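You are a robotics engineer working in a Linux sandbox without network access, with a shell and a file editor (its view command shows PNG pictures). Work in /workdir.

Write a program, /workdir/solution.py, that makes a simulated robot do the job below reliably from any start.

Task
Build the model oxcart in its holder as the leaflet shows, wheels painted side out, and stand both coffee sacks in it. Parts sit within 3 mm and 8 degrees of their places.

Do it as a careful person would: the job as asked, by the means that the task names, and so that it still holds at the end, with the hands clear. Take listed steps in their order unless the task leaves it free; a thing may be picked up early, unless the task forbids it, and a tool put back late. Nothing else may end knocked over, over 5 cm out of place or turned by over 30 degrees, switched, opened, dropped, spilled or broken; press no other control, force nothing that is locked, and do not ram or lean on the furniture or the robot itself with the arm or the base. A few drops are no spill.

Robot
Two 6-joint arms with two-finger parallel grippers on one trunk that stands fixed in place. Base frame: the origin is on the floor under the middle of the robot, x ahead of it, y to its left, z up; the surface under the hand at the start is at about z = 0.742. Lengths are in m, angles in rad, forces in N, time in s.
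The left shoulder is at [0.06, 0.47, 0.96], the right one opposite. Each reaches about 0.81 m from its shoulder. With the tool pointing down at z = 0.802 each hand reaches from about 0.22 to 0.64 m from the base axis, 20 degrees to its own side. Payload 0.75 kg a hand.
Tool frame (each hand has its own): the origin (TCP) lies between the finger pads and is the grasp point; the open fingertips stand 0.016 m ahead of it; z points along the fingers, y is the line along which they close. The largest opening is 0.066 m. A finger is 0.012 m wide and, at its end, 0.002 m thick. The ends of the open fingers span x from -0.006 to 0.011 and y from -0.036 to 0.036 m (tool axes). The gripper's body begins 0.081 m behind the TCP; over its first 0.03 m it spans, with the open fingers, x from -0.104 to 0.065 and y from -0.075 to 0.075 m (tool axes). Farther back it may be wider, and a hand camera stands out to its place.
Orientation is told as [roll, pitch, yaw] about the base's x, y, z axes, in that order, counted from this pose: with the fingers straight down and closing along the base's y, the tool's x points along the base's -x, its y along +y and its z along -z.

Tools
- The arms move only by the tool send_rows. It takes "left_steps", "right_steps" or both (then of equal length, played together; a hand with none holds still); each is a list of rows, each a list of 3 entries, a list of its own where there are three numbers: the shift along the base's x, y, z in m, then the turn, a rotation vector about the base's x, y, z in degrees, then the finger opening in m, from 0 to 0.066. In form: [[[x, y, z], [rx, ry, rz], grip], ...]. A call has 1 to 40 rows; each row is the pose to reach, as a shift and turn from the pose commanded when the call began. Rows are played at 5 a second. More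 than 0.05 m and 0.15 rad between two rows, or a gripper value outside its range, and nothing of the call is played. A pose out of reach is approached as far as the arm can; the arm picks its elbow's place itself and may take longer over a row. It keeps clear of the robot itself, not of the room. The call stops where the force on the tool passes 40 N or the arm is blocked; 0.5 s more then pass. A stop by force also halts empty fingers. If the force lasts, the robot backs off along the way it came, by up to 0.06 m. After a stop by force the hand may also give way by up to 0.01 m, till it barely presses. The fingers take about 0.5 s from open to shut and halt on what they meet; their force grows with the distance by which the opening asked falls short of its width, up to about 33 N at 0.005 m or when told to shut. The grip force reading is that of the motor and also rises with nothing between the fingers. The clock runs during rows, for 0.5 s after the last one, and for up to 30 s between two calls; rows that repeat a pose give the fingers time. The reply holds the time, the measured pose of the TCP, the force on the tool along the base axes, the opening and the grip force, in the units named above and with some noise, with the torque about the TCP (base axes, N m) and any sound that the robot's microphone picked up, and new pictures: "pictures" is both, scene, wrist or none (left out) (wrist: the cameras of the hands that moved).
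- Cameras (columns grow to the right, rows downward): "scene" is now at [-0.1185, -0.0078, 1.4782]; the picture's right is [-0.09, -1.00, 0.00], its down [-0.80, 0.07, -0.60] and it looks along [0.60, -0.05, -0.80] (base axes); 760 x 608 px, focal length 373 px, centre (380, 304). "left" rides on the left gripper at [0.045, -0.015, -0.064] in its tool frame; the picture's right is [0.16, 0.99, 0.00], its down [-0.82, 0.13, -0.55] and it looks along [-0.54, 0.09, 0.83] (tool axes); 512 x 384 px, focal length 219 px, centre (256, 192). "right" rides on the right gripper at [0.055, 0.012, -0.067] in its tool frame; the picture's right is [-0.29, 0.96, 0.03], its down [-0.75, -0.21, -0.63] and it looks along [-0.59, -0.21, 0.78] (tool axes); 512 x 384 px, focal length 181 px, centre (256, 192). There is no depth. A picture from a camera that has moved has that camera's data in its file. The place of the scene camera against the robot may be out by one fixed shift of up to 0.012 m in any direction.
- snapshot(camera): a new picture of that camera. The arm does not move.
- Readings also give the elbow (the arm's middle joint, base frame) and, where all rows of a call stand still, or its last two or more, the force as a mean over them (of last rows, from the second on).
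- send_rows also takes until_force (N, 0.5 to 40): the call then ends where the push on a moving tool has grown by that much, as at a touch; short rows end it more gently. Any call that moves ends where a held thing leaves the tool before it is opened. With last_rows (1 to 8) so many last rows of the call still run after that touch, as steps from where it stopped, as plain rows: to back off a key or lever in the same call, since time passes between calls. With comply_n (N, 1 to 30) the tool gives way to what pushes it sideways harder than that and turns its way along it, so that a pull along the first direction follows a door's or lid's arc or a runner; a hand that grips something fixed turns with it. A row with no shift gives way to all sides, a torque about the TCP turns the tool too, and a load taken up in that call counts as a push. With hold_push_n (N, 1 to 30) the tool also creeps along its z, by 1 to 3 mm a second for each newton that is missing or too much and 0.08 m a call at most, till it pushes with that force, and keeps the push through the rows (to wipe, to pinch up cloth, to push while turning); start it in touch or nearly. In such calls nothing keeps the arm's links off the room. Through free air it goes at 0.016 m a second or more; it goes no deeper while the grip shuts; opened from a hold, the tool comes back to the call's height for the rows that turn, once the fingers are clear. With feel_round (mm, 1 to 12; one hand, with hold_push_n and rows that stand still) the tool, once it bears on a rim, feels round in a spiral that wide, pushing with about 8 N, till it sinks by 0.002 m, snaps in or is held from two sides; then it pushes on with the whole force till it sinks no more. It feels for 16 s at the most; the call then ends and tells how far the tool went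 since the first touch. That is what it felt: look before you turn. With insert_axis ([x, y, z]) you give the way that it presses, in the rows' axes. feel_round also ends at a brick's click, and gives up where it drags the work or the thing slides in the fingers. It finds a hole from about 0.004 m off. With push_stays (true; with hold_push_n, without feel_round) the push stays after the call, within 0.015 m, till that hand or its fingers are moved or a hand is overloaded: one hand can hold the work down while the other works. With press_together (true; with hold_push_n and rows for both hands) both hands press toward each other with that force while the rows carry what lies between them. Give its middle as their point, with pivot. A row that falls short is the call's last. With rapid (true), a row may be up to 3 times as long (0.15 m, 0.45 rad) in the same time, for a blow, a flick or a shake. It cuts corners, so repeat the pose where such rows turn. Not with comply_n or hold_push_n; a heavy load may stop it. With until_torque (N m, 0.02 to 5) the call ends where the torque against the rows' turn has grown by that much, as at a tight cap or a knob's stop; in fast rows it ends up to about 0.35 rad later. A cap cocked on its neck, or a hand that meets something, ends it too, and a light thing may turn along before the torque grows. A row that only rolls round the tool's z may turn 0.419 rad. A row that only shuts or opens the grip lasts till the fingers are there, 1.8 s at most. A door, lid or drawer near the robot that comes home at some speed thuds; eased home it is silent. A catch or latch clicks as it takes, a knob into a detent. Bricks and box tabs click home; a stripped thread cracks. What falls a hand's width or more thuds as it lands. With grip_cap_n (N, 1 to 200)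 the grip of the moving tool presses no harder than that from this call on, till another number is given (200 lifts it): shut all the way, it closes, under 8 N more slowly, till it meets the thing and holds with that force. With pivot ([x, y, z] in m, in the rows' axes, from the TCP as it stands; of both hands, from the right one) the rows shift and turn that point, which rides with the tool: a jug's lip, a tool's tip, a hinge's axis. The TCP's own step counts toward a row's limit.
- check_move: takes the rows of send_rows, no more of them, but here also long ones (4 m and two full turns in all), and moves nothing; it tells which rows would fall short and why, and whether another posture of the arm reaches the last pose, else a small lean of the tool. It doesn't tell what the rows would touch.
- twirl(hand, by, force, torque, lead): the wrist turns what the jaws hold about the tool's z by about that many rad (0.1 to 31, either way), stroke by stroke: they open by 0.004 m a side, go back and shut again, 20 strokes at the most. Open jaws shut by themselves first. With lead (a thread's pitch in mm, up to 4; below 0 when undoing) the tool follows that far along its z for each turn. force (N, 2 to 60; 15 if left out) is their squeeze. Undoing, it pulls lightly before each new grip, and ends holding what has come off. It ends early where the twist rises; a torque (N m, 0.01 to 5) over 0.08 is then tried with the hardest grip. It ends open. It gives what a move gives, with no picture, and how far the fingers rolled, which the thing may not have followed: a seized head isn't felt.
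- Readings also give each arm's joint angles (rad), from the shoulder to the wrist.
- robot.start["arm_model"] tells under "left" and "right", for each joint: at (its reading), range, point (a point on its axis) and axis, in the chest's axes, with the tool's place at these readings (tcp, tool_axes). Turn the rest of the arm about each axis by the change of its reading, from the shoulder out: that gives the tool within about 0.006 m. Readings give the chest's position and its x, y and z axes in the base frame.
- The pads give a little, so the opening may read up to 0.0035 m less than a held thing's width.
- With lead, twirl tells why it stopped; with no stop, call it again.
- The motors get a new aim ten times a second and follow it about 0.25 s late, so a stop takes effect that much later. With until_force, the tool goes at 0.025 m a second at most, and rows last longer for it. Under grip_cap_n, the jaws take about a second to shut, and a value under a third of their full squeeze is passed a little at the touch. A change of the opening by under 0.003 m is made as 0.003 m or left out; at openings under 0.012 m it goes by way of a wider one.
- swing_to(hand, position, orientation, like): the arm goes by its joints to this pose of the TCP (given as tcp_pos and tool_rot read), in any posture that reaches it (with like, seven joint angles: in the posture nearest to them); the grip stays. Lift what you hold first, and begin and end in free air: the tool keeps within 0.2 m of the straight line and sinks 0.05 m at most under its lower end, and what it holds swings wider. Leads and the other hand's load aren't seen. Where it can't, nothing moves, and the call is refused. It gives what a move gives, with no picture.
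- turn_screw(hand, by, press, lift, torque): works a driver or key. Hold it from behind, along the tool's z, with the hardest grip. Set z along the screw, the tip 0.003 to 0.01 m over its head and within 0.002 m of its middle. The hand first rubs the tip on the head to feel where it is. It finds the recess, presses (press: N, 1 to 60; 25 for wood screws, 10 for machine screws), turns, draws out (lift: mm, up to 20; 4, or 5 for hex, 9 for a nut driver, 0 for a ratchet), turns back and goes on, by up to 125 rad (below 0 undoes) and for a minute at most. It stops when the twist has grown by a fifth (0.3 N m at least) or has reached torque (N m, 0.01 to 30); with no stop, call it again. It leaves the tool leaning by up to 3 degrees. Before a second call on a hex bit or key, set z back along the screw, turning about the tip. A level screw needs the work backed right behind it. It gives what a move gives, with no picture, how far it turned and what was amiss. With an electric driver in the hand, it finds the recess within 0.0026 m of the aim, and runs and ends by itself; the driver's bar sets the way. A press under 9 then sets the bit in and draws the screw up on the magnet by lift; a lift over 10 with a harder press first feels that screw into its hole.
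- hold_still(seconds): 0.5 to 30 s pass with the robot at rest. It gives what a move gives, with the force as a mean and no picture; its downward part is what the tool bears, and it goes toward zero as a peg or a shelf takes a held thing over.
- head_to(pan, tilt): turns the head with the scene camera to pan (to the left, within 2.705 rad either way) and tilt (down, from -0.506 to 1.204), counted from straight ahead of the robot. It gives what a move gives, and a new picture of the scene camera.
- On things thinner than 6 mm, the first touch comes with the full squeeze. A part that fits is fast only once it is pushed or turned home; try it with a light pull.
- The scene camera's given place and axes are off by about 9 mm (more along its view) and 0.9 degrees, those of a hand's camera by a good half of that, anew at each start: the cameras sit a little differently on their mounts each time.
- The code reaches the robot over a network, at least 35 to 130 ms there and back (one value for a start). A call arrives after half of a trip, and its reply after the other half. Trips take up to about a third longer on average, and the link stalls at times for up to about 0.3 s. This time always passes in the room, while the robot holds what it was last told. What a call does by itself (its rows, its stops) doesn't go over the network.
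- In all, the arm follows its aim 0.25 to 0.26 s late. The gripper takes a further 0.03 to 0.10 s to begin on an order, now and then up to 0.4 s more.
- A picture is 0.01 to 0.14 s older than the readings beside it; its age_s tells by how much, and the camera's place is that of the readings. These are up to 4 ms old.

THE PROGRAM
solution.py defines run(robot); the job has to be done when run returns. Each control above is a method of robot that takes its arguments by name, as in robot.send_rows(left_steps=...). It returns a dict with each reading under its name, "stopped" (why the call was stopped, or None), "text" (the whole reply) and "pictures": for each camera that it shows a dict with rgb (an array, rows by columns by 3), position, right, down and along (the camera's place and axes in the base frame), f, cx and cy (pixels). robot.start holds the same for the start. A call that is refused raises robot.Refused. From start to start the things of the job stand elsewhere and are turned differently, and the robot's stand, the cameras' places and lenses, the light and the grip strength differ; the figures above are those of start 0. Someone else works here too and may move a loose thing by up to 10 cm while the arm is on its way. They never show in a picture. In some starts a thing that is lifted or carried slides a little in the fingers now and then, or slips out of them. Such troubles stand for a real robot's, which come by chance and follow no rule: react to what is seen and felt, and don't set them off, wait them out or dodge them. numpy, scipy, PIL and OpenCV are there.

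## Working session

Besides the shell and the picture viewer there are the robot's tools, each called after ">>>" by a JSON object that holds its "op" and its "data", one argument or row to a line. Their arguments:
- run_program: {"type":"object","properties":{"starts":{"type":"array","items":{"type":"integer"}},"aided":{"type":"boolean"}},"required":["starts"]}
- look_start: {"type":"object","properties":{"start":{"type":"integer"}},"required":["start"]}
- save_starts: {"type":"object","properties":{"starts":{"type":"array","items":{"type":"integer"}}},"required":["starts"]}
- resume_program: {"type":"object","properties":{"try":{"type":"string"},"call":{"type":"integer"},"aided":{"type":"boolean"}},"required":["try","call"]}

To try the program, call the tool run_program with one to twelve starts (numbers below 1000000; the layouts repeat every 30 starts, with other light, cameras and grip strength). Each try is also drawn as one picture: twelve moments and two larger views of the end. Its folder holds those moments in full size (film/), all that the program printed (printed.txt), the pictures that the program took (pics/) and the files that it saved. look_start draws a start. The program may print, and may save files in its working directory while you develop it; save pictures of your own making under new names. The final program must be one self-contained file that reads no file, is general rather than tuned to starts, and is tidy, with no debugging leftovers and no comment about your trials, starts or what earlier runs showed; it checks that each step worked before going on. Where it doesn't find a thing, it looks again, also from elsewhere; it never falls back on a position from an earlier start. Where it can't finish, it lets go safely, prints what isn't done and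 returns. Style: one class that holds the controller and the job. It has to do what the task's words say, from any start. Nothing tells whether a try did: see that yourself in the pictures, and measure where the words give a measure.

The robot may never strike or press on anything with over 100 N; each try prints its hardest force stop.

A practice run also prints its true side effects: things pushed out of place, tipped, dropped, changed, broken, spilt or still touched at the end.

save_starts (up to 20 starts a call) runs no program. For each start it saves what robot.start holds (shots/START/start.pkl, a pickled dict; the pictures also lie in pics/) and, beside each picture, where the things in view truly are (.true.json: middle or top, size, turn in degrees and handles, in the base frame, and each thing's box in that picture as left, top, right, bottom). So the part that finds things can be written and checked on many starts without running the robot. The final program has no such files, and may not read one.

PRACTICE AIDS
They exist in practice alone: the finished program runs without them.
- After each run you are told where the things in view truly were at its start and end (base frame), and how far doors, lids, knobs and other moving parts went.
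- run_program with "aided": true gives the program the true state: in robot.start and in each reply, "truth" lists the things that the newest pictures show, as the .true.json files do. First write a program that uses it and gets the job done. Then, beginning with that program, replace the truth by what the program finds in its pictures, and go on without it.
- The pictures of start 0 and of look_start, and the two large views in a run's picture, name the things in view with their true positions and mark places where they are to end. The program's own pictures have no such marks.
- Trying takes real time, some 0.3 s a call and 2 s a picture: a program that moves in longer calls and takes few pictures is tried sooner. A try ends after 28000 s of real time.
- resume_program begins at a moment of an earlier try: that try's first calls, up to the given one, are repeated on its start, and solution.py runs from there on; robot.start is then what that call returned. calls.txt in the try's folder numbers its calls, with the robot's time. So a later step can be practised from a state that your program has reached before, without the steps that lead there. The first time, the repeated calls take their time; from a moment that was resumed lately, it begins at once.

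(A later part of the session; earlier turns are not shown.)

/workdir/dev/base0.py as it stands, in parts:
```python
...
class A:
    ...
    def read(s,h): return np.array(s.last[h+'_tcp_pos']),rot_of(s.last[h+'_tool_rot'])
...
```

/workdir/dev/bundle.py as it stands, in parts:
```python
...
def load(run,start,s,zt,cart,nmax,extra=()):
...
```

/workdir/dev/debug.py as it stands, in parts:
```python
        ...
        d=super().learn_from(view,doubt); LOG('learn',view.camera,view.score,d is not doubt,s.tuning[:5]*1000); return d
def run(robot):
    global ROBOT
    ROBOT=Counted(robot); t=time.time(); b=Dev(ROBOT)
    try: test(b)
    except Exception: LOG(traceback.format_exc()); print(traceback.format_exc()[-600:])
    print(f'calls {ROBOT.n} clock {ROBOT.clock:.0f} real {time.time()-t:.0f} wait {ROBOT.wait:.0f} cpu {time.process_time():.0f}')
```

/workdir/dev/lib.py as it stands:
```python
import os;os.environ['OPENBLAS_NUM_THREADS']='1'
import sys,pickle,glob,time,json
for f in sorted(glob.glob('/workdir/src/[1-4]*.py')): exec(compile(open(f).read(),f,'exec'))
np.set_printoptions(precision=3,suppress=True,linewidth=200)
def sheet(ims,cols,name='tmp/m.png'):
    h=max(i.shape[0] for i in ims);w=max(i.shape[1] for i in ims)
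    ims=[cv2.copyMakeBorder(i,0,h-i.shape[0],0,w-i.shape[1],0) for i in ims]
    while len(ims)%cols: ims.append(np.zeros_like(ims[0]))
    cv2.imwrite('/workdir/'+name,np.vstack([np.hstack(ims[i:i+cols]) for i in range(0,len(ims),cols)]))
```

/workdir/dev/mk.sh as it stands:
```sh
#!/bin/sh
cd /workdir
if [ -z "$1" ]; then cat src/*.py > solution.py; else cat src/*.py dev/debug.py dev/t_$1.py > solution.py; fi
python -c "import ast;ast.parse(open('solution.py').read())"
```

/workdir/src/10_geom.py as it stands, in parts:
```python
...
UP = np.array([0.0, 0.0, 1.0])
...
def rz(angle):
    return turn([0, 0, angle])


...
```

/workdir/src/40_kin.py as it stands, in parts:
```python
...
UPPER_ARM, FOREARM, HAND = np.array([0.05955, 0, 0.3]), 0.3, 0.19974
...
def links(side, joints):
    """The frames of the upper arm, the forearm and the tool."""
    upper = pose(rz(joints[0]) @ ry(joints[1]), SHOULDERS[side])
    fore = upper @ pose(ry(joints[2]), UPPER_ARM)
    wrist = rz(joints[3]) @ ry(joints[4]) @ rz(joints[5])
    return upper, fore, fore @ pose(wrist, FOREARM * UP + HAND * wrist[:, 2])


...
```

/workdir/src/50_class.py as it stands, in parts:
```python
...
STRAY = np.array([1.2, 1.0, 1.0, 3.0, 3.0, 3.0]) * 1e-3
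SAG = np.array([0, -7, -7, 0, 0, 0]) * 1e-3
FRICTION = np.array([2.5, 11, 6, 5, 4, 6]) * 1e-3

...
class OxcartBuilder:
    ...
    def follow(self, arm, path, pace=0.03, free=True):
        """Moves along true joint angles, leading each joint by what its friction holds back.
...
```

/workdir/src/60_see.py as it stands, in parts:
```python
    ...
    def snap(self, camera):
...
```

```bash
cd /workdir && cat > tmp/si3.py <<'EOF'
exec(open('dev/lib.py').read())
for run,t in (('011_start0','stair'),('011_start3','stair'),('012_start0','d'),('012_start0','b')):
    side,base,rec=pickle.load(open(f'runs/{run}/sysid.pkl','rb'))
    Q=np.array([r[2] for r in rec if r[0]==t]);print(run,t)
    for j in range(6): print(''.join('%3d'%v if v else '  .' for v in np.rint(np.diff(Q[:,j])/1.534)))
    F=np.array([r[5] for r in rec if r[0]==t])@rz(base[0])
    if t!='stair' or run[-1]=='0':
        for j in range(3): print(''.join('%3d'%v for v in np.rint(F[1:,j]*2)))
EOF
python tmp/si3.py
```

```text
011_start0 stair
  .  .  .  .  .  1  1  .  .  .  .  .  .  .  .  .  . -1 -1 -1  . -1 -1 -1  .  .  . -1 -1  .  .  .  .  .  1  .  1  .  .  1  .  1  1  1  1  .  .  .  1  1  .  .  .  .  .  . -3  . -1
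  .  .  .  .  .  .  .  .  .  .  .  .  .  .  .  .  .  .  .  1  1  1  2  3  2  1  3  1  6  .  .  .  .  .  .  .  .  .  . -1  . -3 -1  . -3  . -1 -2 -1  .  .  .  .  .  .  .  .  .  .
  .  .  .  1  .  .  .  4  1  .  .  .  .  .  .  .  .  .  1 -3  .  .  . -3 -3  . -1  . -8  .  .  .  5  3  .  .  .  .  1  .  .  3  .  .  1  1  .  .  .  1  3  .  .  .  .  .  .  . -5
 -1 -1  7  .  .  .  .  1  1  .  . -2  .  . -5 -1  .  .  1  .  .  .  .  .  .-10  .  .  3 -1 -1  2  .  . -1  .  3  .  3  .  .  .  .  .  7  2  .  . -1  .  .  .  . -8  .  .  .  .  3
  .  . -3  .  .  .  . -3  .  .  .  . -1  .  .  .  .  .  .  4  1  .  . -1  1  1  .  .  6 -3  .  1 -5  .  .  .  1  .  .  .  .  .  .  . -2 -1  .  .  1  . -1 -1  .  .  . -1  .  .  8
  .  3 -7  .  3  1  3  2  .  . -5  3  .  .  .  1 -3 -1 -2 -3 -1  . -1 -1 -2  9  . -1 -7  .  3 -1  3  3  1  .  1  . -2  .  .  3  1  1 -4 -2  .  3  3  .  . -1  .  1  1 -1 -3  . -7
 -6 -6  6 10  7  9  8 13 10 13  6  8  8  5 -4  2-11-10 -9-14-14-12-11-13 -8-12-14 -8 -4 -1  4  1 10 12  8  8 10 12 17 17  9 18 18 15 19 11 15 16 16 16 18 12 11  7  8  3  3  6 -8
 -2  0 -1  1  0  0 -2  2 -1  1 -1  0 -1  1  0  1  0 -1  1  2 -1  1  0  0  1  0  1 -1  0  0  1  0 -1  1 -1  1  1 -1  1  0  0 -1  0 -1 -1  1 -1  0  0 -1  0  0  0  1  0  1  0  0 -1
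 -1 -2  1  1  1 -1  1  0 -2 -1 -2  0  0  1 -1  1 -2  2  2 -3  0  1  0  0  1  0 -1  3  2  2  1  1  1  1 -2 -4 -3 -2 -2 -3 -5 -2 -2 -4 -2 -2 -2 -3 -4 -1 -2  0 -3 -5 -2  0 -2  0 -2
011_start3 stair
  1  .  .  2  .  .  .  3  .  .  .  .  .  . -3 -1  .  .  . -3  . -1  .  . -1 -1  . -1 -1  .  .  .  .  .  1  .  .  1  1  1  1  .  1  1  .  1  .  1  .  .  .  . -1  .  .  .  .  . -1
  .  .  .  .  .  .  .  .  .  .  .  .  .  .  .  .  .  .  .  2  .  5  .  3  1  .  1  3  1  .  .  .  .  .  .  .  .  .  .  .  .  .  . -1  . -4  . -2 -1  .  .  .  .  .  .  .  .  .  .
 -2 -3  .  .  1  .  .  .  .  .  .  .  .  .  .  .  .  .  .  .  . -2  . -1  .  .  . -1  .  .  . -2  .  .  .  .  .  1  .  .  1  1  .  1  .  .  .  .  .  .  1  .  3  .  .  .  1  .  .
 -1 -1  3  .  .  .  3  1  .  .  .  1 -2  .  2  3 -4  .  .  .  . -3  . -2  .  . -1  .  .  .  . -1  3  3 -1  .  3  .  . -3  3 -1  .  1  2  . -1  .  4  .  2  1  2 -9  .  . -2 -1 -1
  .  2  . -2 -5  .  .  .  1  .  .  .  . -1 -1  .  3  .  .  .  .  5  .  1  . -1  .  .  .  .  1  3  . -1  .  .  . -3  .  . -1  1 -3  .  1  .  . -1  .  .  . -1 -1  .  .  .  1  1  1
  2  1  .  .  .  .  .  .  1  .  . -3  .  . -5 -3  .  .  . -3 -1  5  .  . -2 -3 -1  . -2  .  .  1  . -1  1  .  1  .  .  4  1  4  1  .  .  .  3  1  .  . -3 -1 -3  .  .  .  5  1  .
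012_start0 d
 -8 11-14 12-11 12-11 12-12 10-10  9-10 11-11 13-11 11-11  9-10  9-10
  .  .  .  .  .  .  1  .  .  .  .  .  .  .  .  .  .  .  .  .  .  .  .
  .  .  .  .  . -1 -1  .  .  .  1  .  .  .  . -1  1 -1  1  .  2  3  1
 -2 -3  7 -3 -1 -3  3 -5  5 -3 -3  6 -1 -5  8 -8  .  .  .  3 -2  1  3
 -1  .  .  . -1  2  3  .  . -1 -1  . -1  .  .  3  . -1 -2  . -4 -1  .
  3  3 -8  5  .  . -4  7 -6  3  3 -3  .  5 -8  7 -1  .  1 -1  1 -1 -3
  1  2 -6  0  0-12  2  0 -8  4  3 -8 -5 -1 -5-14 -8 -3  3 -3  1 -1 -4
 -1  1  0  0  0  0  0  0 -1 -1  0  1 -1  1  0  0 -1  2  0 -1  0  2 -2
  2  3 -1  2  2 -2  2  0  1  4  4  1  0  4  1 -2  2  1  3  2  2  0 -1
012_start0 b
  .  .  .  .  .  .  .  .  .  .  .  .  .  .  .  .  .  .  .  .  .  .  .
  .  .  .  .  .  .  .  .  .  .  .  .  .  .  .  .  .  .  .  .  .  .  .
  .  .  .  .  .  .  .  .  .  .  .  .  .  .  .  .  .  .  .  .  .  .  .
 -1  .  .  .  .  .  . -1  .  .  .  .  .  .  .  .  .  .  .  .  .  .  .
 -1  . -1  . -1  .  . -1  .  .  .  .  .  .  .  .  .  .  .  .  .  .  .
  .  .  1  .  .  .  .  1  .  .  .  .  .  .  .  .  .  .  .  .  .  .  .
 -5 -5 -6 -3 -4 -2 -4  1 -3 -5 -3 -3 -4 -2 -3 -1-10 -9 -8 -1-11 -9 -9
 -1  2  0  0  1 -1  1  2  0  1 -1 -1 -1  1  0  0  1  1  0 -1  0  1  0
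  1  0  2  2  4  2  2  3  3  1  2  4  4  2  2  1  1  0  1  3  1  1  2
```

```bash
cd /workdir && python - <<'EOF'
s=open('dev/debug.py').read()
s=s.replace('''def run(robot):
    global''','''    def follow(s, arm, path, *a, **k):
        super().follow(arm,path,*a,**k)
        with open('moves.txt','a') as f: print(arm.side=='left', *arm.read, *(arm.aim-arm.read), *arm.way, arm.held.kind[:3] if arm.held else '-', file=f)
def run(robot):
    global''')
open('dev/debug.py','w').write(s)
s=open('src/50_class.py').read()
s=s.replace("SAG = np.array([0, -7, -7, 0, 0, 0]) * 1e-3\nFRICTION = np.array([2.5, 11, 6, 5, 4, 6]) * 1e-3","SAG = np.array([0, -14, -7, 0, -2, 0]) * 1e-3\nFRICTION = np.array([2.5, 10, 5, 1, 1, 1]) * 1e-3")
open('src/50_class.py','w').write(s)
EOF
dev/mk.sh survey; python - <<'EOF'
import json,numpy as np
for s in range(30):
    T={}
    for c in ('scene','left','right'):
        try:
            for t in json.load(open(f'/workdir/shots/{s}/pics/000_{c}.true.json'))['things']: T[(t['name'],tuple(np.round(t['centre'],2)))]=t
        except Exception as e: pass
    print(s,' '.join(f"{n.split()[-1][:3]}({c[0]:.2f},{c[1]:.2f})" for (n,c) in T if n.split()[-1] in('linchpin','collar','yoke')))
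EOF
```

```text
0 col(0.34,-0.00) col(0.52,-0.43) lin(0.37,0.35) lin(0.31,0.36) lin(0.37,0.03) yok(0.37,0.09)
1 col(0.48,0.20) col(0.57,-0.01) lin(0.26,0.43) lin(0.32,0.28) yok(0.58,0.28)
2 col(0.36,0.17) col(0.34,-0.21) lin(0.29,0.12) yok(0.42,0.48)
3 col(0.50,0.12) col(0.41,-0.49) lin(0.46,0.20) lin(0.48,0.04) lin(0.40,-0.16) yok(0.32,0.23)
4 col(0.38,-0.15) col(0.42,-0.40) lin(0.52,0.11) lin(0.33,0.35) lin(0.39,0.04) yok(0.28,0.21)
5 col(0.34,0.41) col(0.52,-0.32) lin(0.70,0.32) lin(0.54,0.22) yok(0.30,0.53)
6 col(0.35,-0.01) col(0.41,-0.02) lin(0.56,0.05) lin(0.26,0.24) lin(0.63,0.08) yok(0.33,0.34)
7 col(0.49,-0.02) col(0.46,0.12) lin(0.59,0.21) lin(0.52,0.21) yok(0.36,0.18)
8 col(0.36,-0.12) col(0.22,-0.10) lin(0.51,0.36) lin(0.70,0.20) lin(0.32,0.06) yok(0.55,-0.02)
9 col(0.31,0.05) col(0.66,-0.14) lin(0.46,0.19) lin(0.40,0.03) lin(0.48,0.04) yok(0.38,0.35)
10 col(0.59,-0.06) lin(0.72,0.26) lin(0.23,0.10) lin(0.68,0.16) yok(0.36,0.38)
11 col(0.51,-0.08) col(0.53,-0.21) lin(0.68,0.44) lin(0.48,-0.02) lin(0.46,0.46) yok(0.37,0.30)
12 col(0.34,0.39) col(0.29,0.17) lin(0.62,0.16) lin(0.52,0.26) lin(0.69,0.15) yok(0.29,0.52)
13 col(0.44,0.17) col(0.46,-0.02) lin(0.50,0.13) lin(0.32,0.18) yok(0.66,0.46)
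14 col(0.37,-0.07) col(0.33,-0.00) lin(0.36,0.27) lin(0.63,0.12) yok(0.32,0.38)
15 col(0.35,0.43) col(0.41,0.04) lin(0.62,-0.09) lin(0.30,0.10) lin(0.42,0.13) yok(0.30,0.36)
16 col(0.34,-0.06) lin(0.62,-0.14) lin(0.42,0.04) lin(0.24,-0.18) yok(0.40,0.22)
17 col(0.46,-0.18) col(0.35,0.12) lin(0.41,0.42) lin(0.31,0.25) lin(0.35,0.07) yok(0.32,0.40)
18 col(0.56,-0.08) col(0.25,-0.35) lin(0.46,0.34) lin(0.67,0.27) lin(0.57,0.12) yok(0.47,0.45)
19 col(0.52,-0.08) col(0.40,0.09) lin(0.28,0.26) lin(0.30,0.09) yok(0.40,0.43)
20 col(0.59,-0.02) lin(0.48,0.18) lin(0.54,0.08) lin(0.22,0.18) yok(0.34,0.39)
21 col(0.31,0.00) col(0.36,-0.15) lin(0.39,-0.03) lin(0.43,0.33) lin(0.31,0.28) yok(0.47,0.40)
22 col(0.62,0.04) col(0.41,-0.44) lin(0.64,0.31) lin(0.54,0.07) lin(0.38,0.20) yok(0.39,0.45)
23 col(0.30,0.14) col(0.62,0.04) lin(0.46,0.11) lin(0.33,0.08) lin(0.61,-0.00) yok(0.33,0.40)
24 col(0.48,-0.15) col(0.45,-0.18) lin(0.37,0.27) lin(0.52,0.05) lin(0.36,-0.09) yok(0.40,0.28)
25 col(0.22,-0.18) lin(0.24,0.15) lin(0.25,0.09) yok(0.31,0.54)
26 col(0.39,0.21) col(0.34,-0.38) lin(0.66,0.40) lin(0.36,0.24) lin(0.68,0.15) yok(0.35,0.34)
27 col(0.32,0.09) col(0.26,-0.32) lin(0.58,0.34) lin(0.36,0.05) lin(0.52,0.22) yok(0.38,0.30)
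28 col(0.32,-0.09) col(0.62,-0.14) lin(0.59,0.38) lin(0.46,0.24) yok(0.32,0.32)
29 col(0.44,0.01) col(0.30,0.01) lin(0.50,0.12) lin(0.50,0.33) lin(0.37,0.11) yok(0.32,0.38)
```

```bash
cd /workdir && python - <<'EOF'
s=open('dev/debug.py').read()
s=s.replace('''def run(robot):
    global''','''    def snap(s, camera):
        v=super().snap(camera); v.truth=ROBOT.last.get('truth'); v.call=ROBOT.n; return v
def run(robot):
    global''')
open('dev/debug.py','w').write(s)
EOF
dev/mk.sh survey; rm -f tmp/Ws0.pkl tmp/Ws1.pkl; df -h . | tail -1
```

```text
/dev/vda        252G  2.0G   80G   3% /
```

>>> {"op": "run_program", "data": {
  "starts": [1,2,6,8,10,11,13,20,22,23,24,25],
  "aided": true
}}

```text
start 1: the program ran to its end; ended at 126 s after 63 calls; force stops 0; side effects: none; picture: runs/013_start1/film.png
truly, at the start (base frame, m): painted wheel middle [0.323, 0.119, 0.744], turned -103.0 degrees; axle collar middle [0.478, 0.205, 0.737], turned -127.0 degrees; painted wheel middle [0.364, -0.226, 0.744], turned -99.0 degrees; axle collar middle [0.575, -0.009, 0.737], turned -146.0 degrees; grooved post middle [0.458, 0.396, 0.782], turned 101.0 degrees; grooved post middle [0.467, 0.351, 0.782], turned 101.0 degrees; grooved post middle [0.476, 0.305, 0.782], turned 5.0 degrees; grooved post middle [0.484, 0.259, 0.782], turned 101.0 degrees; linchpin middle [0.265, 0.431, 0.738], turned 158.0 degrees; linchpin middle [0.322, 0.285, 0.738], turned 135.0 degrees; side board middle [0.488, -0.09, 0.767], turned 8.0 degrees; side board middle [0.498, -0.164, 0.767], turned 8.0 degrees; end board middle [0.493, -0.127, 0.767], turned -172.0 degrees; end board middle [0.503, -0.2, 0.767], turned -172.0 degrees; ox yoke middle [0.583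, 0.276, 0.743], turned -104.0 degrees; little coffee sack middle [0.322, -0.338, 0.766], turned 97.0 degrees
truly, at the end (base frame, m): painted wheel middle [0.323, 0.119, 0.744], turned -103.0 degrees; axle collar middle [0.478, 0.205, 0.737], turned -127.0 degrees; painted wheel middle [0.364, -0.226, 0.744], turned -99.0 degrees; grooved post middle [0.458, 0.396, 0.782], turned 101.0 degrees; grooved post middle [0.467, 0.351, 0.782], turned 101.0 degrees; grooved post middle [0.476, 0.305, 0.782], turned 5.0 degrees; grooved post middle [0.484, 0.259, 0.782], turned 101.0 degrees; linchpin middle [0.265, 0.431, 0.738], turned 158.0 degrees; linchpin middle [0.611, 0.114, 0.738], turned -132.0 degrees; side board middle [0.488, -0.09, 0.767], turned 8.0 degrees; side board middle [0.498, -0.164, 0.767], turned 8.0 degrees; end board middle [0.493, -0.127, 0.767], turned -172.0 degrees; end board middle [0.503, -0.2, 0.767], turned -172.0 degrees; ox yoke middle [0.583, 0.276, 0.743], turned -104.0 degrees; little coffee sack middle [0.322, -0.338, 0.766], turned 97.0 degrees; little coffee sack middle [0.453, -0.339, 0.766], turned -87.0 degrees
calls 63 clock 126 real 120 wait 99 cpu 17

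start 2: the program ran to its end; ended at 129 s after 63 calls; force stops 0; side effects: none; picture: runs/013_start2/film.png
truly, at the start (base frame, m): painted wheel middle [0.367, 0.311, 0.752], turned 91.0 degrees; axle collar middle [0.359, 0.169, 0.744], turned -78.0 degrees; painted wheel middle [0.335, -0.013, 0.752], turned 77.0 degrees; axle collar middle [0.335, -0.214, 0.744], turned -130.0 degrees; grooved post middle [0.595, 0.384, 0.793], turned 69.0 degrees; grooved post middle [0.577, 0.336, 0.793], turned 69.0 degrees; grooved post middle [0.558, 0.289, 0.793], turned 69.0 degrees; grooved post middle [0.54, 0.241, 0.793], turned -27.0 degrees; linchpin middle [0.29, 0.121, 0.746], turned 136.0 degrees; side board middle [0.505, -0.115, 0.777], turned -173.0 degrees; side board middle [0.515, -0.196, 0.777], turned -173.0 degrees; end board middle [0.51, -0.155, 0.777], turned -173.0 degrees; end board middle [0.52, -0.236, 0.777], turned -173.0 degrees; ox yoke middle [0.42, 0.477, 0.751], turned -89.0 degrees; little coffee sack middle [0.292, -0.147, 0.776], turned 120.0 degrees; little coffee sack middle [0.337, -0.268, 0.776], turned -9.0 degrees
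truly, at the end (base frame, m): painted wheel middle [0.367, 0.311, 0.752], turned 91.0 degrees; axle collar middle [0.359, 0.169, 0.744], turned -78.0 degrees; painted wheel middle [0.335, -0.013, 0.752], turned 77.0 degrees; axle collar middle [0.335, -0.214, 0.744], turned -130.0 degrees; grooved post middle [0.595, 0.384, 0.793], turned 69.0 degrees; grooved post middle [0.577, 0.336, 0.793], turned 69.0 degrees; grooved post middle [0.558, 0.289, 0.793], turned 69.0 degrees; grooved post middle [0.54, 0.241, 0.793], turned -27.0 degrees; linchpin middle [0.714, 0.275, 0.746], turned 98.0 degrees; linchpin middle [0.29, 0.121, 0.746], turned 136.0 degrees; side board middle [0.505, -0.115, 0.777], turned -173.0 degrees; side board middle [0.515, -0.196, 0.777], turned -173.0 degrees; end board middle [0.51, -0.155, 0.777], turned -173.0 degrees; end board middle [0.52, -0.236, 0.777], turned -173.0 degrees; ox yoke middle [0.42, 0.477, 0.751], turned -89.0 degrees; little coffee sack middle [0.292, -0.147, 0.776], turned 120.0 degrees
calls 63 clock 129 real 122 wait 103 cpu 16

start 6: the program ran to its end; ended at 135 s after 63 calls; force stops 0; side effects: none; picture: runs/013_start6/film.png
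truly, at the start (base frame, m): painted wheel middle [0.329, 0.129, 0.759], turned -29.0 degrees; axle collar middle [0.35, -0.014, 0.751], turned -153.0 degrees; painted wheel middle [0.456, -0.193, 0.759], turned 4.0 degrees; axle collar middle [0.407, -0.021, 0.751], turned -162.0 degrees; grooved post middle [0.525, 0.287, 0.801], turned 177.0 degrees; grooved post middle [0.518, 0.236, 0.801], turned 81.0 degrees; grooved post middle [0.51, 0.185, 0.801], turned 81.0 degrees; grooved post middle [0.502, 0.135, 0.801], turned 85.0 degrees; linchpin middle [0.562, 0.046, 0.753], turned -20.0 degrees; linchpin middle [0.259, 0.236, 0.753], turned -60.0 degrees; linchpin middle [0.634, 0.076, 0.753], turned -35.0 degrees; side board middle [0.482, -0.327, 0.784], turned -165.0 degrees; side board middle [0.503, -0.407, 0.784], turned -165.0 degrees; end board middle [0.492, -0.367, 0.784], turned -165.0 degrees; end board middle [0.513, -0.447, 0.784], turned -165.0 degrees; ox yoke middle [0.332, 0.344, 0.758], turned 89.0 degrees
truly, at the end (base frame, m): painted wheel middle [0.329, 0.129, 0.759], turned -29.0 degrees; axle collar middle [0.35, -0.014, 0.751], turned -153.0 degrees; painted wheel middle [0.456, -0.193, 0.759], turned 4.0 degrees; axle collar middle [0.407, -0.021, 0.751], turned -162.0 degrees; grooved post middle [0.525, 0.287, 0.801], turned 177.0 degrees; grooved post middle [0.518, 0.236, 0.801], turned 81.0 degrees; grooved post middle [0.51, 0.185, 0.801], turned 81.0 degrees; grooved post middle [0.502, 0.135, 0.801], turned 85.0 degrees; linchpin middle [0.259, 0.236, 0.753], turned -60.0 degrees; linchpin middle [0.634, 0.076, 0.753], turned -35.0 degrees; side board middle [0.482, -0.327, 0.784], turned -165.0 degrees; side board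 middle [0.503, -0.407, 0.784], turned -165.0 degrees; end board middle [0.492, -0.367, 0.784], turned -165.0 degrees; end board middle [0.513, -0.447, 0.784], turned -165.0 degrees; ox yoke middle [0.332, 0.344, 0.758], turned 89.0 degrees; little coffee sack middle [0.334, -0.303, 0.783], turned -142.0 degrees
calls 63 clock 135 real 128 wait 105 cpu 17

start 8: the program ran to its end; ended at 137 s after 63 calls; force stops 0; side effects: none; picture: runs/013_start8/film.png
truly, at the start (base frame, m): painted wheel middle [0.313, 0.188, 0.755], turned 115.0 degrees; axle collar middle [0.365, -0.124, 0.748], turned -100.0 degrees; painted wheel middle [0.276, -0.247, 0.755], turned 173.0 degrees; axle collar middle [0.216, -0.104, 0.748], turned 22.0 degrees; grooved post middle [0.489, 0.296, 0.794], turned -89.0 degrees; grooved post middle [0.486, 0.248, 0.794], turned 86.0 degrees; grooved post middle [0.483, 0.2, 0.794], turned 86.0 degrees; grooved post middle [0.48, 0.152, 0.794], turned -1.0 degrees; linchpin middle [0.514, 0.361, 0.749], turned 37.0 degrees; linchpin middle [0.698, 0.195, 0.749], turned 137.0 degrees; linchpin middle [0.315, 0.063, 0.749], turned -35.0 degrees; side board middle [0.525, -0.301, 0.778], turned -17.0 degrees; side board middle [0.502, -0.374, 0.778], turned -17.0 degrees; end board middle [0.513, -0.338, 0.778], turned 163.0 degrees; end board middle [0.491, -0.411, 0.778], turned 163.0 degrees; ox yoke middle [0.548, -0.024, 0.754], turned 163.0 degrees
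truly, at the end (base frame, m): painted wheel middle [0.313, 0.188, 0.755], turned 115.0 degrees; axle collar middle [0.365, -0.124, 0.748], turned -100.0 degrees; painted wheel middle [0.276, -0.247, 0.755], turned 173.0 degrees; grooved post middle [0.489, 0.296, 0.794], turned -89.0 degrees; grooved post middle [0.486, 0.248, 0.794], turned 86.0 degrees; grooved post middle [0.483, 0.2, 0.794], turned 86.0 degrees; grooved post middle [0.48, 0.152, 0.794], turned -1.0 degrees; linchpin middle [0.514, 0.361, 0.749], turned 37.0 degrees; linchpin middle [0.315, 0.063, 0.749], turned -35.0 degrees; side board middle [0.525, -0.301, 0.778], turned -17.0 degrees; side board middle [0.502, -0.374, 0.778], turned -17.0 degrees; end board middle [0.513, -0.338, 0.778], turned 163.0 degrees; end board middle [0.491, -0.411, 0.778], turned 163.0 degrees; ox yoke middle [0.548, -0.024, 0.754], turned 163.0 degrees; little coffee sack middle [0.257, -0.439, 0.778], turned -164.0 degrees; little coffee sack middle [0.344, -0.379, 0.778], turned 49.0 degrees
calls 63 clock 137 real 129 wait 106 cpu 17

start 10: the program ran to its end; ended at 129 s after 63 calls; force stops 0; side effects: none; picture: runs/013_start10/film.png
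truly, at the start (base frame, m): painted wheel middle [0.33, 0.141, 0.744], turned 3.0 degrees; painted wheel middle [0.343, -0.156, 0.744], turned 120.0 degrees; axle collar middle [0.592, -0.06, 0.736], turned -95.0 degrees; grooved post middle [0.548, 0.367, 0.783], turned 77.0 degrees; grooved post middle [0.537, 0.32, 0.783], turned 77.0 degrees; grooved post middle [0.525, 0.273, 0.783], turned 77.0 degrees; grooved post middle [0.514, 0.225, 0.783], turned 77.0 degrees; linchpin middle [0.723, 0.257, 0.738], turned 167.0 degrees; linchpin middle [0.234, 0.096, 0.738], turned 89.0 degrees; linchpin middle [0.676, 0.158, 0.738], turned -167.0 degrees; side board middle [0.485, -0.179, 0.767], turned -1.0 degrees; side board middle [0.483, -0.257, 0.767], turned -1.0 degrees; end board middle [0.484, -0.218, 0.767], turned 179.0 degrees; end board middle [0.483, -0.296, 0.767], turned 179.0 degrees; ox yoke middle [0.364, 0.383, 0.743], turned 97.0 degrees; little coffee sack middle [0.336, -0.333, 0.766], turned -130.0 degrees
truly, at the end (base frame, m): painted wheel middle [0.33, 0.141, 0.744], turned 3.0 degrees; axle collar middle [0.568, 0.09, 0.736], turned 1.0 degrees; painted wheel middle [0.343, -0.156, 0.744], turned 120.0 degrees; axle collar middle [0.592, -0.06, 0.736], turned -95.0 degrees; grooved post middle [0.548, 0.367, 0.783], turned 77.0 degrees; grooved post middle [0.537, 0.32, 0.783], turned 77.0 degrees; grooved post middle [0.525, 0.273, 0.783], turned 77.0 degrees; grooved post middle [0.514, 0.225, 0.783], turned 77.0 degrees; linchpin middle [0.723, 0.257, 0.738], turned 167.0 degrees; linchpin middle [0.234, 0.096, 0.738], turned 89.0 degrees; linchpin middle [0.676, 0.158, 0.738], turned -167.0 degrees; side board middle [0.485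, -0.179, 0.767], turned -1.0 degrees; side board middle [0.483, -0.257, 0.767], turned -1.0 degrees; end board middle [0.484, -0.218, 0.767], turned 179.0 degrees; end board middle [0.483, -0.296, 0.767], turned 179.0 degrees; ox yoke middle [0.364, 0.383, 0.743], turned 97.0 degrees
calls 63 clock 129 real 123 wait 101 cpu 17

start 11: the program ran to its end; ended at 132 s after 63 calls; force stops 0; side effects: none; picture: runs/013_start11/film.png
truly, at the start (base frame, m): painted wheel middle [0.383, 0.102, 0.75], turned 41.0 degrees; axle collar middle [0.509, -0.08, 0.743], turned -94.0 degrees; painted wheel middle [0.437, -0.19, 0.75], turned -159.0 degrees; axle collar middle [0.534, -0.214, 0.743], turned -70.0 degrees; grooved post middle [0.553, 0.355, 0.79], turned 104.0 degrees; grooved post middle [0.564, 0.308, 0.79], turned 13.0 degrees; grooved post middle [0.576, 0.261, 0.79], turned -164.0 degrees; grooved post middle [0.588, 0.214, 0.79], turned 104.0 degrees; linchpin middle [0.675, 0.441, 0.744], turned -84.0 degrees; linchpin middle [0.481, -0.025, 0.752], turned 125.0 degrees; linchpin middle [0.462, 0.459, 0.744], turned -142.0 degrees; side board middle [0.626, -0.188, 0.774], turned -1.0 degrees; side board middle [0.625, -0.266, 0.774], turned -1.0 degrees; end board middle [0.626, -0.227, 0.774], turned 179.0 degrees; end board middle [0.624, -0.305, 0.774], turned 179.0 degrees; ox yoke middle [0.368, 0.301, 0.749], turned -57.0 degrees
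truly, at the end (base frame, m): painted wheel middle [0.383, 0.102, 0.75], turned 41.0 degrees; axle collar middle [0.509, -0.08, 0.743], turned -94.0 degrees; painted wheel middle [0.437, -0.19, 0.75], turned -159.0 degrees; axle collar middle [0.534, -0.214, 0.743], turned -70.0 degrees; grooved post middle [0.553, 0.355, 0.79], turned 104.0 degrees; grooved post middle [0.564, 0.308, 0.79], turned 13.0 degrees; grooved post middle [0.576, 0.261, 0.79], turned -164.0 degrees; grooved post middle [0.588, 0.214, 0.79], turned 104.0 degrees; linchpin middle [0.481, -0.025, 0.752], turned 125.0 degrees; linchpin middle [0.462, 0.459, 0.744], turned -142.0 degrees; side board middle [0.626, -0.188, 0.774], turned -1.0 degrees; side board middle [0.625, -0.266, 0.774], turned -1.0 degrees; end board middle [0.626, -0.227, 0.774], turned 179.0 degrees; end board middle [0.624, -0.305, 0.774], turned 179.0 degrees; ox yoke middle [0.368, 0.301, 0.749], turned -57.0 degrees; little coffee sack middle [0.466, -0.307, 0.773], turned 177.0 degrees
calls 63 clock 132 real 122 wait 101 cpu 16

start 13: the program ran to its end; ended at 134 s after 63 calls; force stops 0; side effects: none; picture: runs/013_start13/film.png
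truly, at the start (base frame, m): painted wheel middle [0.368, 0.327, 0.75], turned -18.0 degrees; axle collar middle [0.435, 0.171, 0.743], turned -121.0 degrees; painted wheel middle [0.387, -0.112, 0.75], turned 118.0 degrees; axle collar middle [0.456, -0.024, 0.743], turned -149.0 degrees; grooved post middle [0.654, 0.355, 0.791], turned 125.0 degrees; grooved post middle [0.683, 0.314, 0.791], turned -54.0 degrees; grooved post middle [0.712, 0.273, 0.791], turned 125.0 degrees; grooved post middle [0.742, 0.231, 0.791], turned 42.0 degrees; linchpin middle [0.497, 0.132, 0.744], turned -9.0 degrees; linchpin middle [0.317, 0.185, 0.744], turned 93.0 degrees; side board middle [0.584, -0.153, 0.775], turned -167.0 degrees; side board middle [0.602, -0.232, 0.775], turned -167.0 degrees; end board middle [0.593, -0.192, 0.775], turned -167.0 degrees; end board middle [0.611, -0.271, 0.775], turned -167.0 degrees; ox yoke middle [0.665, 0.46, 0.749], turned -136.0 degrees; little coffee sack middle [0.308, -0.299, 0.774], turned 59.0 degrees
truly, at the end (base frame, m): painted wheel middle [0.368, 0.327, 0.75], turned -18.0 degrees; axle collar middle [0.435, 0.171, 0.743], turned -121.0 degrees; painted wheel middle [0.387, -0.112, 0.75], turned 118.0 degrees; axle collar middle [0.456, -0.024, 0.743], turned -149.0 degrees; grooved post middle [0.654, 0.355, 0.791], turned 125.0 degrees; grooved post middle [0.683, 0.314, 0.791], turned -54.0 degrees; grooved post middle [0.712, 0.273, 0.791], turned 125.0 degrees; grooved post middle [0.742, 0.231, 0.791], turned 42.0 degrees; linchpin middle [0.497, 0.132, 0.744], turned -9.0 degrees; side board middle [0.584, -0.153, 0.775], turned -167.0 degrees; side board middle [0.602, -0.232, 0.775], turned -167.0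 degrees; end board middle [0.593, -0.192, 0.775], turned -167.0 degrees; end board middle [0.611, -0.271, 0.775], turned -167.0 degrees; ox yoke middle [0.665, 0.46, 0.749], turned -136.0 degrees; little coffee sack middle [0.308, -0.299, 0.774], turned 59.0 degrees; little coffee sack middle [0.533, -0.349, 0.774], turned -164.0 degrees
calls 63 clock 134 real 127 wait 106 cpu 17

start 20: the program ran to its end; ended at 128 s after 63 calls; force stops 0; side effects: none; picture: runs/013_start20/film.png
truly, at the start (base frame, m): painted wheel middle [0.323, 0.132, 0.746], turned -117.0 degrees; axle collar middle [0.59, -0.025, 0.739], turned 136.0 degrees; painted wheel middle [0.308, -0.17, 0.746], turned 4.0 degrees; grooved post middle [0.498, 0.427, 0.784], turned 109.0 degrees; grooved post middle [0.513, 0.383, 0.784], turned 109.0 degrees; grooved post middle [0.529, 0.339, 0.784], turned 109.0 degrees; grooved post middle [0.544, 0.295, 0.784], turned 114.0 degrees; linchpin middle [0.48, 0.177, 0.74], turned 168.0 degrees; linchpin middle [0.54, 0.078, 0.74], turned -174.0 degrees; linchpin middle [0.215, 0.175, 0.74], turned 13.0 degrees; side board middle [0.498, -0.205, 0.769], turned 19.0 degrees; side board middle [0.521, -0.275, 0.769], turned 19.0 degrees; end board middle [0.509, -0.24, 0.769], turned -161.0 degrees; end board middle [0.533, -0.31, 0.769], turned -161.0 degrees; ox yoke middle [0.34, 0.394, 0.745], turned -148.0 degrees; little coffee sack middle [0.328, -0.284, 0.768], turned 10.0 degrees
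truly, at the end (base frame, m): painted wheel middle [0.323, 0.132, 0.746], turned -117.0 degrees; axle collar middle [0.59, -0.025, 0.739], turned 136.0 degrees; painted wheel middle [0.308, -0.17, 0.746], turned 4.0 degrees; grooved post middle [0.498, 0.427, 0.784], turned 109.0 degrees; grooved post middle [0.513, 0.383, 0.784], turned 109.0 degrees; grooved post middle [0.529, 0.339, 0.784], turned 109.0 degrees; grooved post middle [0.544, 0.295, 0.784], turned 114.0 degrees; linchpin middle [0.54, 0.078, 0.74], turned -174.0 degrees; side board middle [0.498, -0.205, 0.769], turned 19.0 degrees; side board middle [0.521, -0.275, 0.769], turned 19.0 degrees; end board middle [0.509, -0.24, 0.769], turned -161.0 degrees; end board middle [0.533, -0.31, 0.769], turned -161.0 degrees; ox yoke middle [0.34, 0.394, 0.745], turned -148.0 degrees; little coffee sack middle [0.328, -0.284, 0.768], turned 10.0 degrees; little coffee sack middle [0.493, -0.459, 0.768], turned -90.0 degrees; post block middle [0.495, 0.352, 0.747], turned -71.0 degrees
calls 63 clock 128 real 123 wait 101 cpu 17

start 22: the program ran to its end; ended at 133 s after 63 calls; force stops 0; side effects: none; picture: runs/013_start22/film.png
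truly, at the start (base frame, m): painted wheel middle [0.332, 0.068, 0.755], turned 70.0 degrees; axle collar middle [0.624, 0.038, 0.747], turned -69.0 degrees; painted wheel middle [0.366, -0.149, 0.755], turned 156.0 degrees; axle collar middle [0.409, -0.438, 0.747], turned 99.0 degrees; grooved post middle [0.54, 0.326, 0.796], turned 92.0 degrees; grooved post middle [0.542, 0.275, 0.796], turned 92.0 degrees; grooved post middle [0.545, 0.225, 0.796], turned 92.0 degrees; grooved post middle [0.547, 0.174, 0.796], turned 92.0 degrees; linchpin middle [0.638, 0.313, 0.749], turned 69.0 degrees; linchpin middle [0.539, 0.073, 0.749], turned 134.0 degrees; linchpin middle [0.384, 0.205, 0.749], turned 126.0 degrees; side board middle [0.528, -0.192, 0.78], turned -164.0 degrees; side board middle [0.55, -0.27, 0.78], turned -164.0 degrees; end board middle [0.539, -0.231, 0.78], turned -164.0 degrees; end board middle [0.562, -0.309, 0.78], turned -164.0 degrees; ox yoke middle [0.387, 0.45, 0.754], turned 69.0 degrees
truly, at the end (base frame, m): painted wheel middle [0.332, 0.068, 0.755], turned 70.0 degrees; axle collar middle [0.624, 0.038, 0.747], turned -69.0 degrees; painted wheel middle [0.366, -0.149, 0.755], turned 156.0 degrees; axle collar middle [0.409, -0.438, 0.747], turned 99.0 degrees; grooved post middle [0.54, 0.326, 0.796], turned 92.0 degrees; grooved post middle [0.542, 0.275, 0.796], turned 92.0 degrees; grooved post middle [0.545, 0.225, 0.796], turned 92.0 degrees; grooved post middle [0.547, 0.174, 0.796], turned 92.0 degrees; linchpin middle [0.384, 0.205, 0.749], turned 126.0 degrees; side board middle [0.528, -0.192, 0.78], turned -164.0 degrees; side board middle [0.55, -0.27, 0.78], turned -164.0 degrees; end board middle [0.539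, -0.231, 0.78], turned -164.0 degrees; end board middle [0.562, -0.309, 0.78], turned -164.0 degrees; ox yoke middle [0.387, 0.45, 0.754], turned 69.0 degrees; little coffee sack middle [0.35, -0.247, 0.779], turned -98.0 degrees; little coffee sack middle [0.383, -0.364, 0.779], turned -45.0 degrees
calls 63 clock 133 real 127 wait 104 cpu 17

start 23: the program ran to its end; ended at 129 s after 63 calls; force stops 0; side effects: none; picture: runs/013_start23/film.png
truly, at the start (base frame, m): painted wheel middle [0.366, 0.249, 0.754], turned -50.0 degrees; axle collar middle [0.303, 0.136, 0.747], turned -94.0 degrees; painted wheel middle [0.447, -0.042, 0.754], turned -37.0 degrees; axle collar middle [0.618, 0.035, 0.747], turned -161.0 degrees; grooved post middle [0.715, 0.338, 0.794], turned 59.0 degrees; grooved post middle [0.689, 0.296, 0.794], turned 59.0 degrees; grooved post middle [0.663, 0.254, 0.794], turned -116.0 degrees; grooved post middle [0.638, 0.212, 0.794], turned 59.0 degrees; linchpin middle [0.464, 0.106, 0.756], turned -171.0 degrees; linchpin middle [0.328, 0.084, 0.749], turned 7.0 degrees; linchpin middle [0.61, -0.001, 0.749], turned -121.0 degrees; side board middle [0.567, -0.15, 0.779], turned 24.0 degrees; side board middle [0.598, -0.223, 0.779], turned 24.0 degrees; end board middle [0.583, -0.186, 0.779], turned -156.0 degrees; end board middle [0.614, -0.259, 0.779], turned -156.0 degrees; ox yoke middle [0.332, 0.402, 0.753], turned -173.0 degrees
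truly, at the end (base frame, m): painted wheel middle [0.366, 0.249, 0.754], turned -50.0 degrees; axle collar middle [0.303, 0.136, 0.747], turned -94.0 degrees; painted wheel middle [0.447, -0.042, 0.754], turned -37.0 degrees; axle collar middle [0.618, 0.035, 0.747], turned -161.0 degrees; grooved post middle [0.715, 0.338, 0.794], turned 59.0 degrees; grooved post middle [0.689, 0.296, 0.794], turned 59.0 degrees; grooved post middle [0.663, 0.254, 0.794], turned -116.0 degrees; grooved post middle [0.638, 0.212, 0.794], turned 59.0 degrees; linchpin middle [0.464, 0.106, 0.756], turned -171.0 degrees; linchpin middle [0.328, 0.084, 0.749], turned 7.0 degrees; side board middle [0.567, -0.15, 0.779], turned 24.0 degrees; side board middle [0.598, -0.223, 0.779], turned 24.0 degrees; end board middle [0.583, -0.186, 0.779], turned -156.0 degrees; end board middle [0.614, -0.259, 0.779], turned -156.0 degrees; ox yoke middle [0.332, 0.402, 0.753], turned -173.0 degrees; little coffee sack middle [0.347, -0.362, 0.778], turned 129.0 degrees
calls 63 clock 129 real 122 wait 102 cpu 16

start 24: the program ran to its end; ended at 125 s after 63 calls; force stops 0; side effects: none; picture: runs/013_start24/film.png
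truly, at the start (base frame, m): painted wheel middle [0.367, 0.135, 0.756], turned -155.0 degrees; axle collar middle [0.482, -0.15, 0.749], turned -121.0 degrees; painted wheel middle [0.328, -0.223, 0.756], turned -124.0 degrees; axle collar middle [0.449, -0.184, 0.749], turned 78.0 degrees; grooved post middle [0.583, -0.278, 0.798], turned 57.0 degrees; grooved post middle [0.555, -0.321, 0.798], turned 57.0 degrees; grooved post middle [0.527, -0.364, 0.798], turned 57.0 degrees; grooved post middle [0.499, -0.406, 0.798], turned 57.0 degrees; linchpin middle [0.372, 0.269, 0.75], turned -159.0 degrees; linchpin middle [0.523, 0.051, 0.75], turned 112.0 degrees; linchpin middle [0.356, -0.093, 0.758], turned -98.0 degrees; side board middle [0.646, 0.197, 0.781], turned 172.0 degrees; side board middle [0.634, 0.116, 0.781], turned 172.0 degrees; end board middle [0.64, 0.157, 0.781], turned 172.0 degrees; end board middle [0.629, 0.076, 0.781], turned 172.0 degrees; ox yoke middle [0.401, 0.28, 0.755], turned -82.0 degrees
truly, at the end (base frame, m): painted wheel middle [0.367, 0.135, 0.756], turned -155.0 degrees; axle collar middle [0.482, -0.15, 0.749], turned -121.0 degrees; painted wheel middle [0.328, -0.223, 0.756], turned -124.0 degrees; axle collar middle [0.449, -0.184, 0.749], turned 78.0 degrees; grooved post middle [0.583, -0.278, 0.798], turned 57.0 degrees; grooved post middle [0.555, -0.321, 0.798], turned 57.0 degrees; grooved post middle [0.527, -0.364, 0.798], turned 57.0 degrees; grooved post middle [0.499, -0.406, 0.798], turned 57.0 degrees; linchpin middle [0.372, 0.269, 0.75], turned -159.0 degrees; linchpin middle [0.523, 0.051, 0.75], turned 112.0 degrees; linchpin middle [0.356, -0.093, 0.758], turned -98.0 degrees; side board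 middle [0.646, 0.197, 0.781], turned 172.0 degrees; side board middle [0.634, 0.116, 0.781], turned 172.0 degrees; end board middle [0.64, 0.157, 0.781], turned 172.0 degrees; end board middle [0.629, 0.076, 0.781], turned 172.0 degrees; ox yoke middle [0.401, 0.28, 0.755], turned -82.0 degrees
calls 63 clock 125 real 118 wait 98 cpu 17

start 25: the program ran to its end; ended at 128 s after 63 calls; force stops 0; side effects: none; picture: runs/013_start25/film.png
truly, at the start (base frame, m): painted wheel middle [0.29, 0.301, 0.746], turned -96.0 degrees; painted wheel middle [0.271, -0.069, 0.746], turned -99.0 degrees; axle collar middle [0.218, -0.176, 0.738], turned 117.0 degrees; grooved post middle [0.461, 0.485, 0.784], turned 115.0 degrees; grooved post middle [0.482, 0.441, 0.784], turned 115.0 degrees; grooved post middle [0.502, 0.398, 0.784], turned 115.0 degrees; grooved post middle [0.522, 0.354, 0.784], turned 115.0 degrees; linchpin middle [0.238, 0.147, 0.74], turned 132.0 degrees; linchpin middle [0.253, 0.093, 0.74], turned -179.0 degrees; side board middle [0.417, -0.111, 0.769], turned 1.0 degrees; side board middle [0.419, -0.188, 0.769], turned 1.0 degrees; end board middle [0.418, -0.15, 0.769], turned -179.0 degrees; end board middle [0.42, -0.226, 0.769], turned -179.0 degrees; ox yoke middle [0.308, 0.54, 0.745], turned 37.0 degrees; little coffee sack middle [0.305, -0.181, 0.768], turned 128.0 degrees; little coffee sack middle [0.342, -0.305, 0.768], turned -163.0 degrees
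truly, at the end (base frame, m): painted wheel middle [0.29, 0.301, 0.746], turned -96.0 degrees; painted wheel middle [0.271, -0.069, 0.746], turned -99.0 degrees; axle collar middle [0.218, -0.176, 0.738], turned 117.0 degrees; grooved post middle [0.461, 0.485, 0.784], turned 115.0 degrees; grooved post middle [0.482, 0.441, 0.784], turned 115.0 degrees; grooved post middle [0.502, 0.398, 0.784], turned 115.0 degrees; grooved post middle [0.522, 0.354, 0.784], turned 115.0 degrees; linchpin middle [0.649, 0.253, 0.74], turned 164.0 degrees; linchpin middle [0.238, 0.147, 0.74], turned 132.0 degrees; linchpin middle [0.253, 0.093, 0.74], turned -179.0 degrees; side board middle [0.417, -0.111, 0.769], turned 1.0 degrees; side board middle [0.419, -0.188, 0.769], turned 1.0 degrees; end board middle [0.418, -0.15, 0.769], turned -179.0 degrees; end board middle [0.42, -0.226, 0.769], turned -179.0 degrees; ox yoke middle [0.308, 0.54, 0.745], turned 37.0 degrees; little coffee sack middle [0.305, -0.181, 0.768], turned 128.0 degrees
calls 63 clock 128 real 119 wait 100 cpu 17
```

```bash
cd /workdir; for d in runs/013_start*; do echo $d $(grep -c True $d/log.txt) $(grep learn $d/log.txt | tail -25 | awk '{printf "%s ", $5}'); done; du -sh runs/013_start1
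```

```text
runs/013_start1 42 0.94 0.92 0.9 0.9 0.9 0.88 0.88 0.87 0.86 0.86 0.85 0.85 0.81 0.8 0.8 0.77 0.71 0.69 0.69 0.63 0.62 0.0 0.0 0.0 0.0
runs/013_start10 42 0.93 0.93 0.92 0.91 0.9 0.89 0.89 0.89 0.89 0.88 0.89 0.83 0.86 0.82 0.81 0.81 0.79 0.78 0.75 0.7 0.72 0.63 0.35 0.0 0.0
runs/013_start11 42 0.92 0.92 0.92 0.91 0.9 0.9 0.9 0.89 0.88 0.88 0.88 0.86 0.86 0.84 0.82 0.82 0.82 0.82 0.81 0.77 0.76 0.7 0.0 0.0 0.0
runs/013_start13 42 0.96 0.95 0.96 0.95 0.95 0.95 0.93 0.93 0.9 0.91 0.9 0.89 0.88 0.88 0.88 0.87 0.86 0.86 0.85 0.84 0.8 0.77 0.0 0.0 0.0
runs/013_start2 42 0.98 0.97 0.96 0.95 0.94 0.93 0.92 0.91 0.91 0.89 0.88 0.88 0.87 0.87 0.86 0.85 0.84 0.83 0.78 0.74 0.67 0.0 0.0 0.0 0.0
runs/013_start20 42 0.95 0.94 0.93 0.92 0.9 0.9 0.89 0.89 0.89 0.89 0.87 0.87 0.86 0.82 0.82 0.81 0.79 0.75 0.7 0.71 0.65 0.0 0.0 0.0 0.0
runs/013_start22 42 0.94 0.93 0.9 0.88 0.88 0.87 0.87 0.87 0.87 0.85 0.84 0.83 0.82 0.81 0.8 0.77 0.76 0.72 0.72 0.71 0.7 0.49 0.0 0.0 0.0
runs/013_start23 40 0.95 0.93 0.92 0.9 0.89 0.87 0.86 0.87 0.86 0.86 0.86 0.85 0.85 0.83 0.81 0.78 0.78 0.76 0.77 0.74 0.57 0.0 0.0 0.0 0.0
runs/013_start24 40 0.97 0.96 0.95 0.95 0.94 0.93 0.93 0.91 0.92 0.9 0.89 0.88 0.89 0.88 0.88 0.86 0.85 0.79 0.8 0.79 0.0 0.0 0.0 0.0 0.0
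runs/013_start25 43 0.94 0.94 0.94 0.94 0.93 0.93 0.92 0.91 0.93 0.91 0.9 0.9 0.9 0.89 0.89 0.87 0.87 0.85 0.85 0.84 0.82 0.8 0.0 0.0 0.0
runs/013_start6 42 0.91 0.93 0.91 0.9 0.89 0.9 0.89 0.89 0.87 0.88 0.87 0.87 0.86 0.84 0.83 0.81 0.8 0.79 0.8 0.74 0.69 0.53 0.0 0.0 0.0
runs/013_start8 40 0.97 0.97 0.95 0.96 0.96 0.94 0.93 0.92 0.92 0.91 0.93 0.91 0.89 0.91 0.88 0.87 0.87 0.88 0.85 0.86 0.83 0.71 0.0 0.0 0.0
31M	runs/013_start1
```

```bash
cd /workdir && cat > tmp/sag.py <<'EOF'
exec(open('dev/lib.py').read())
X=[];Y=[];W=[];ID=[]
for n,f in enumerate(sorted(glob.glob('runs/013*/moves.txt'))):
    for l in open(f).read().split('\n')[2:-1]:
        t=l.split();side='left' if t[0]=='True' else 'right';v=np.array(t[1:19],float);q=v[:6]
        u,fo,to=links(side,q);out=rz(q[0])[:,0];w=to[:3,3]-HAND*to[:3,2]
        ax3=fo[:3,2];ax4=fo[:3,:3]@rz(q[3])[:,1];g=np.cross(to[:3,2],-UP)
        X.append([(fo[:3,3]-u[:3,3])@out,(w-fo[:3,3])@out,HAND*to[:3,2]@out,g@ax3,g@ax4,np.cross(to[:3,0],-UP)@to[:3,2]]);Y.append(v[6:12]*1000);W.append(2*v[12:]-1);ID.append(2*n+(side=='left'))
X,Y,W,ID=map(np.array,(X,Y,W,ID))
for j,c in enumerate(([],[0,1,2],[1,2],[3],[4],[5])):
    A=np.c_[X[:,c],W[:,j],np.ones(len(X))];p=np.linalg.lstsq(A,Y[:,j],rcond=None)[0];r=Y[:,j]-A@p;print(j,p,r.std(),np.std([r[ID==i].mean() for i in set(ID)]),np.std([(r*W[:,j])[ID==i].mean() for i in set(ID)]))
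    if j in(1,2):
        s=X[:,c]@p[:len(c)];A=np.c_[X[:,c],W[:,j],W[:,j]*s];p=np.linalg.lstsq(A,Y[:,j],rcond=None)[0];print('   ',p,(Y[:,j]-A@p).std())
d=pickle.load(open('runs/013_start1/survey.pkl','rb'));print(d['views'][3].truth[:2] if isinstance(d['views'][3].truth,list) else str(d['views'][3].truth)[:600])
EOF
python tmp/sag.py
```

```text
0 [2.446 0.128] 2.358548623973699 0.6433732641309323 0.8404802626742284
1 [-65.502  -2.896  -8.371  13.833  -4.54 ] 3.7909416008968413 1.003881192709476 1.2615940984312157
    [-43.787 -36.247 -15.003   7.789  -0.432] 3.393489972933635
2 [-37.935  -0.693   6.914   2.287] 4.7612952721426085 1.1890313679182454 1.2528781121567447
    [-29.98   -0.739   8.229   0.114] 4.762883579019351
3 [-10.536   2.125   0.032] 3.5448518586826125 0.8330201213818128 0.8302177540184306
4 [-4.267  2.463  0.095] 3.9314366861424306 1.1631892037614515 1.0835019640930341
5 [2.452 2.446 0.2  ] 4.492036150148905 1.3869916604599173 0.8805199617402147
[{'name': 'painted wheel', 'centre': [0.323, 0.119, 0.744], 'size': [0.102, 0.102, 0.022], 'yaw': -103.0, 'tilt': 0, 'foot_top_z': [0.733, 0.755]}, {'name': 'axle collar', 'centre': [0.478, 0.205, 0.737], 'size': [0.02, 0.019, 0.008], 'yaw': -127.0, 'tilt': 0, 'foot_top_z': [0.733, 0.741]}]
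```

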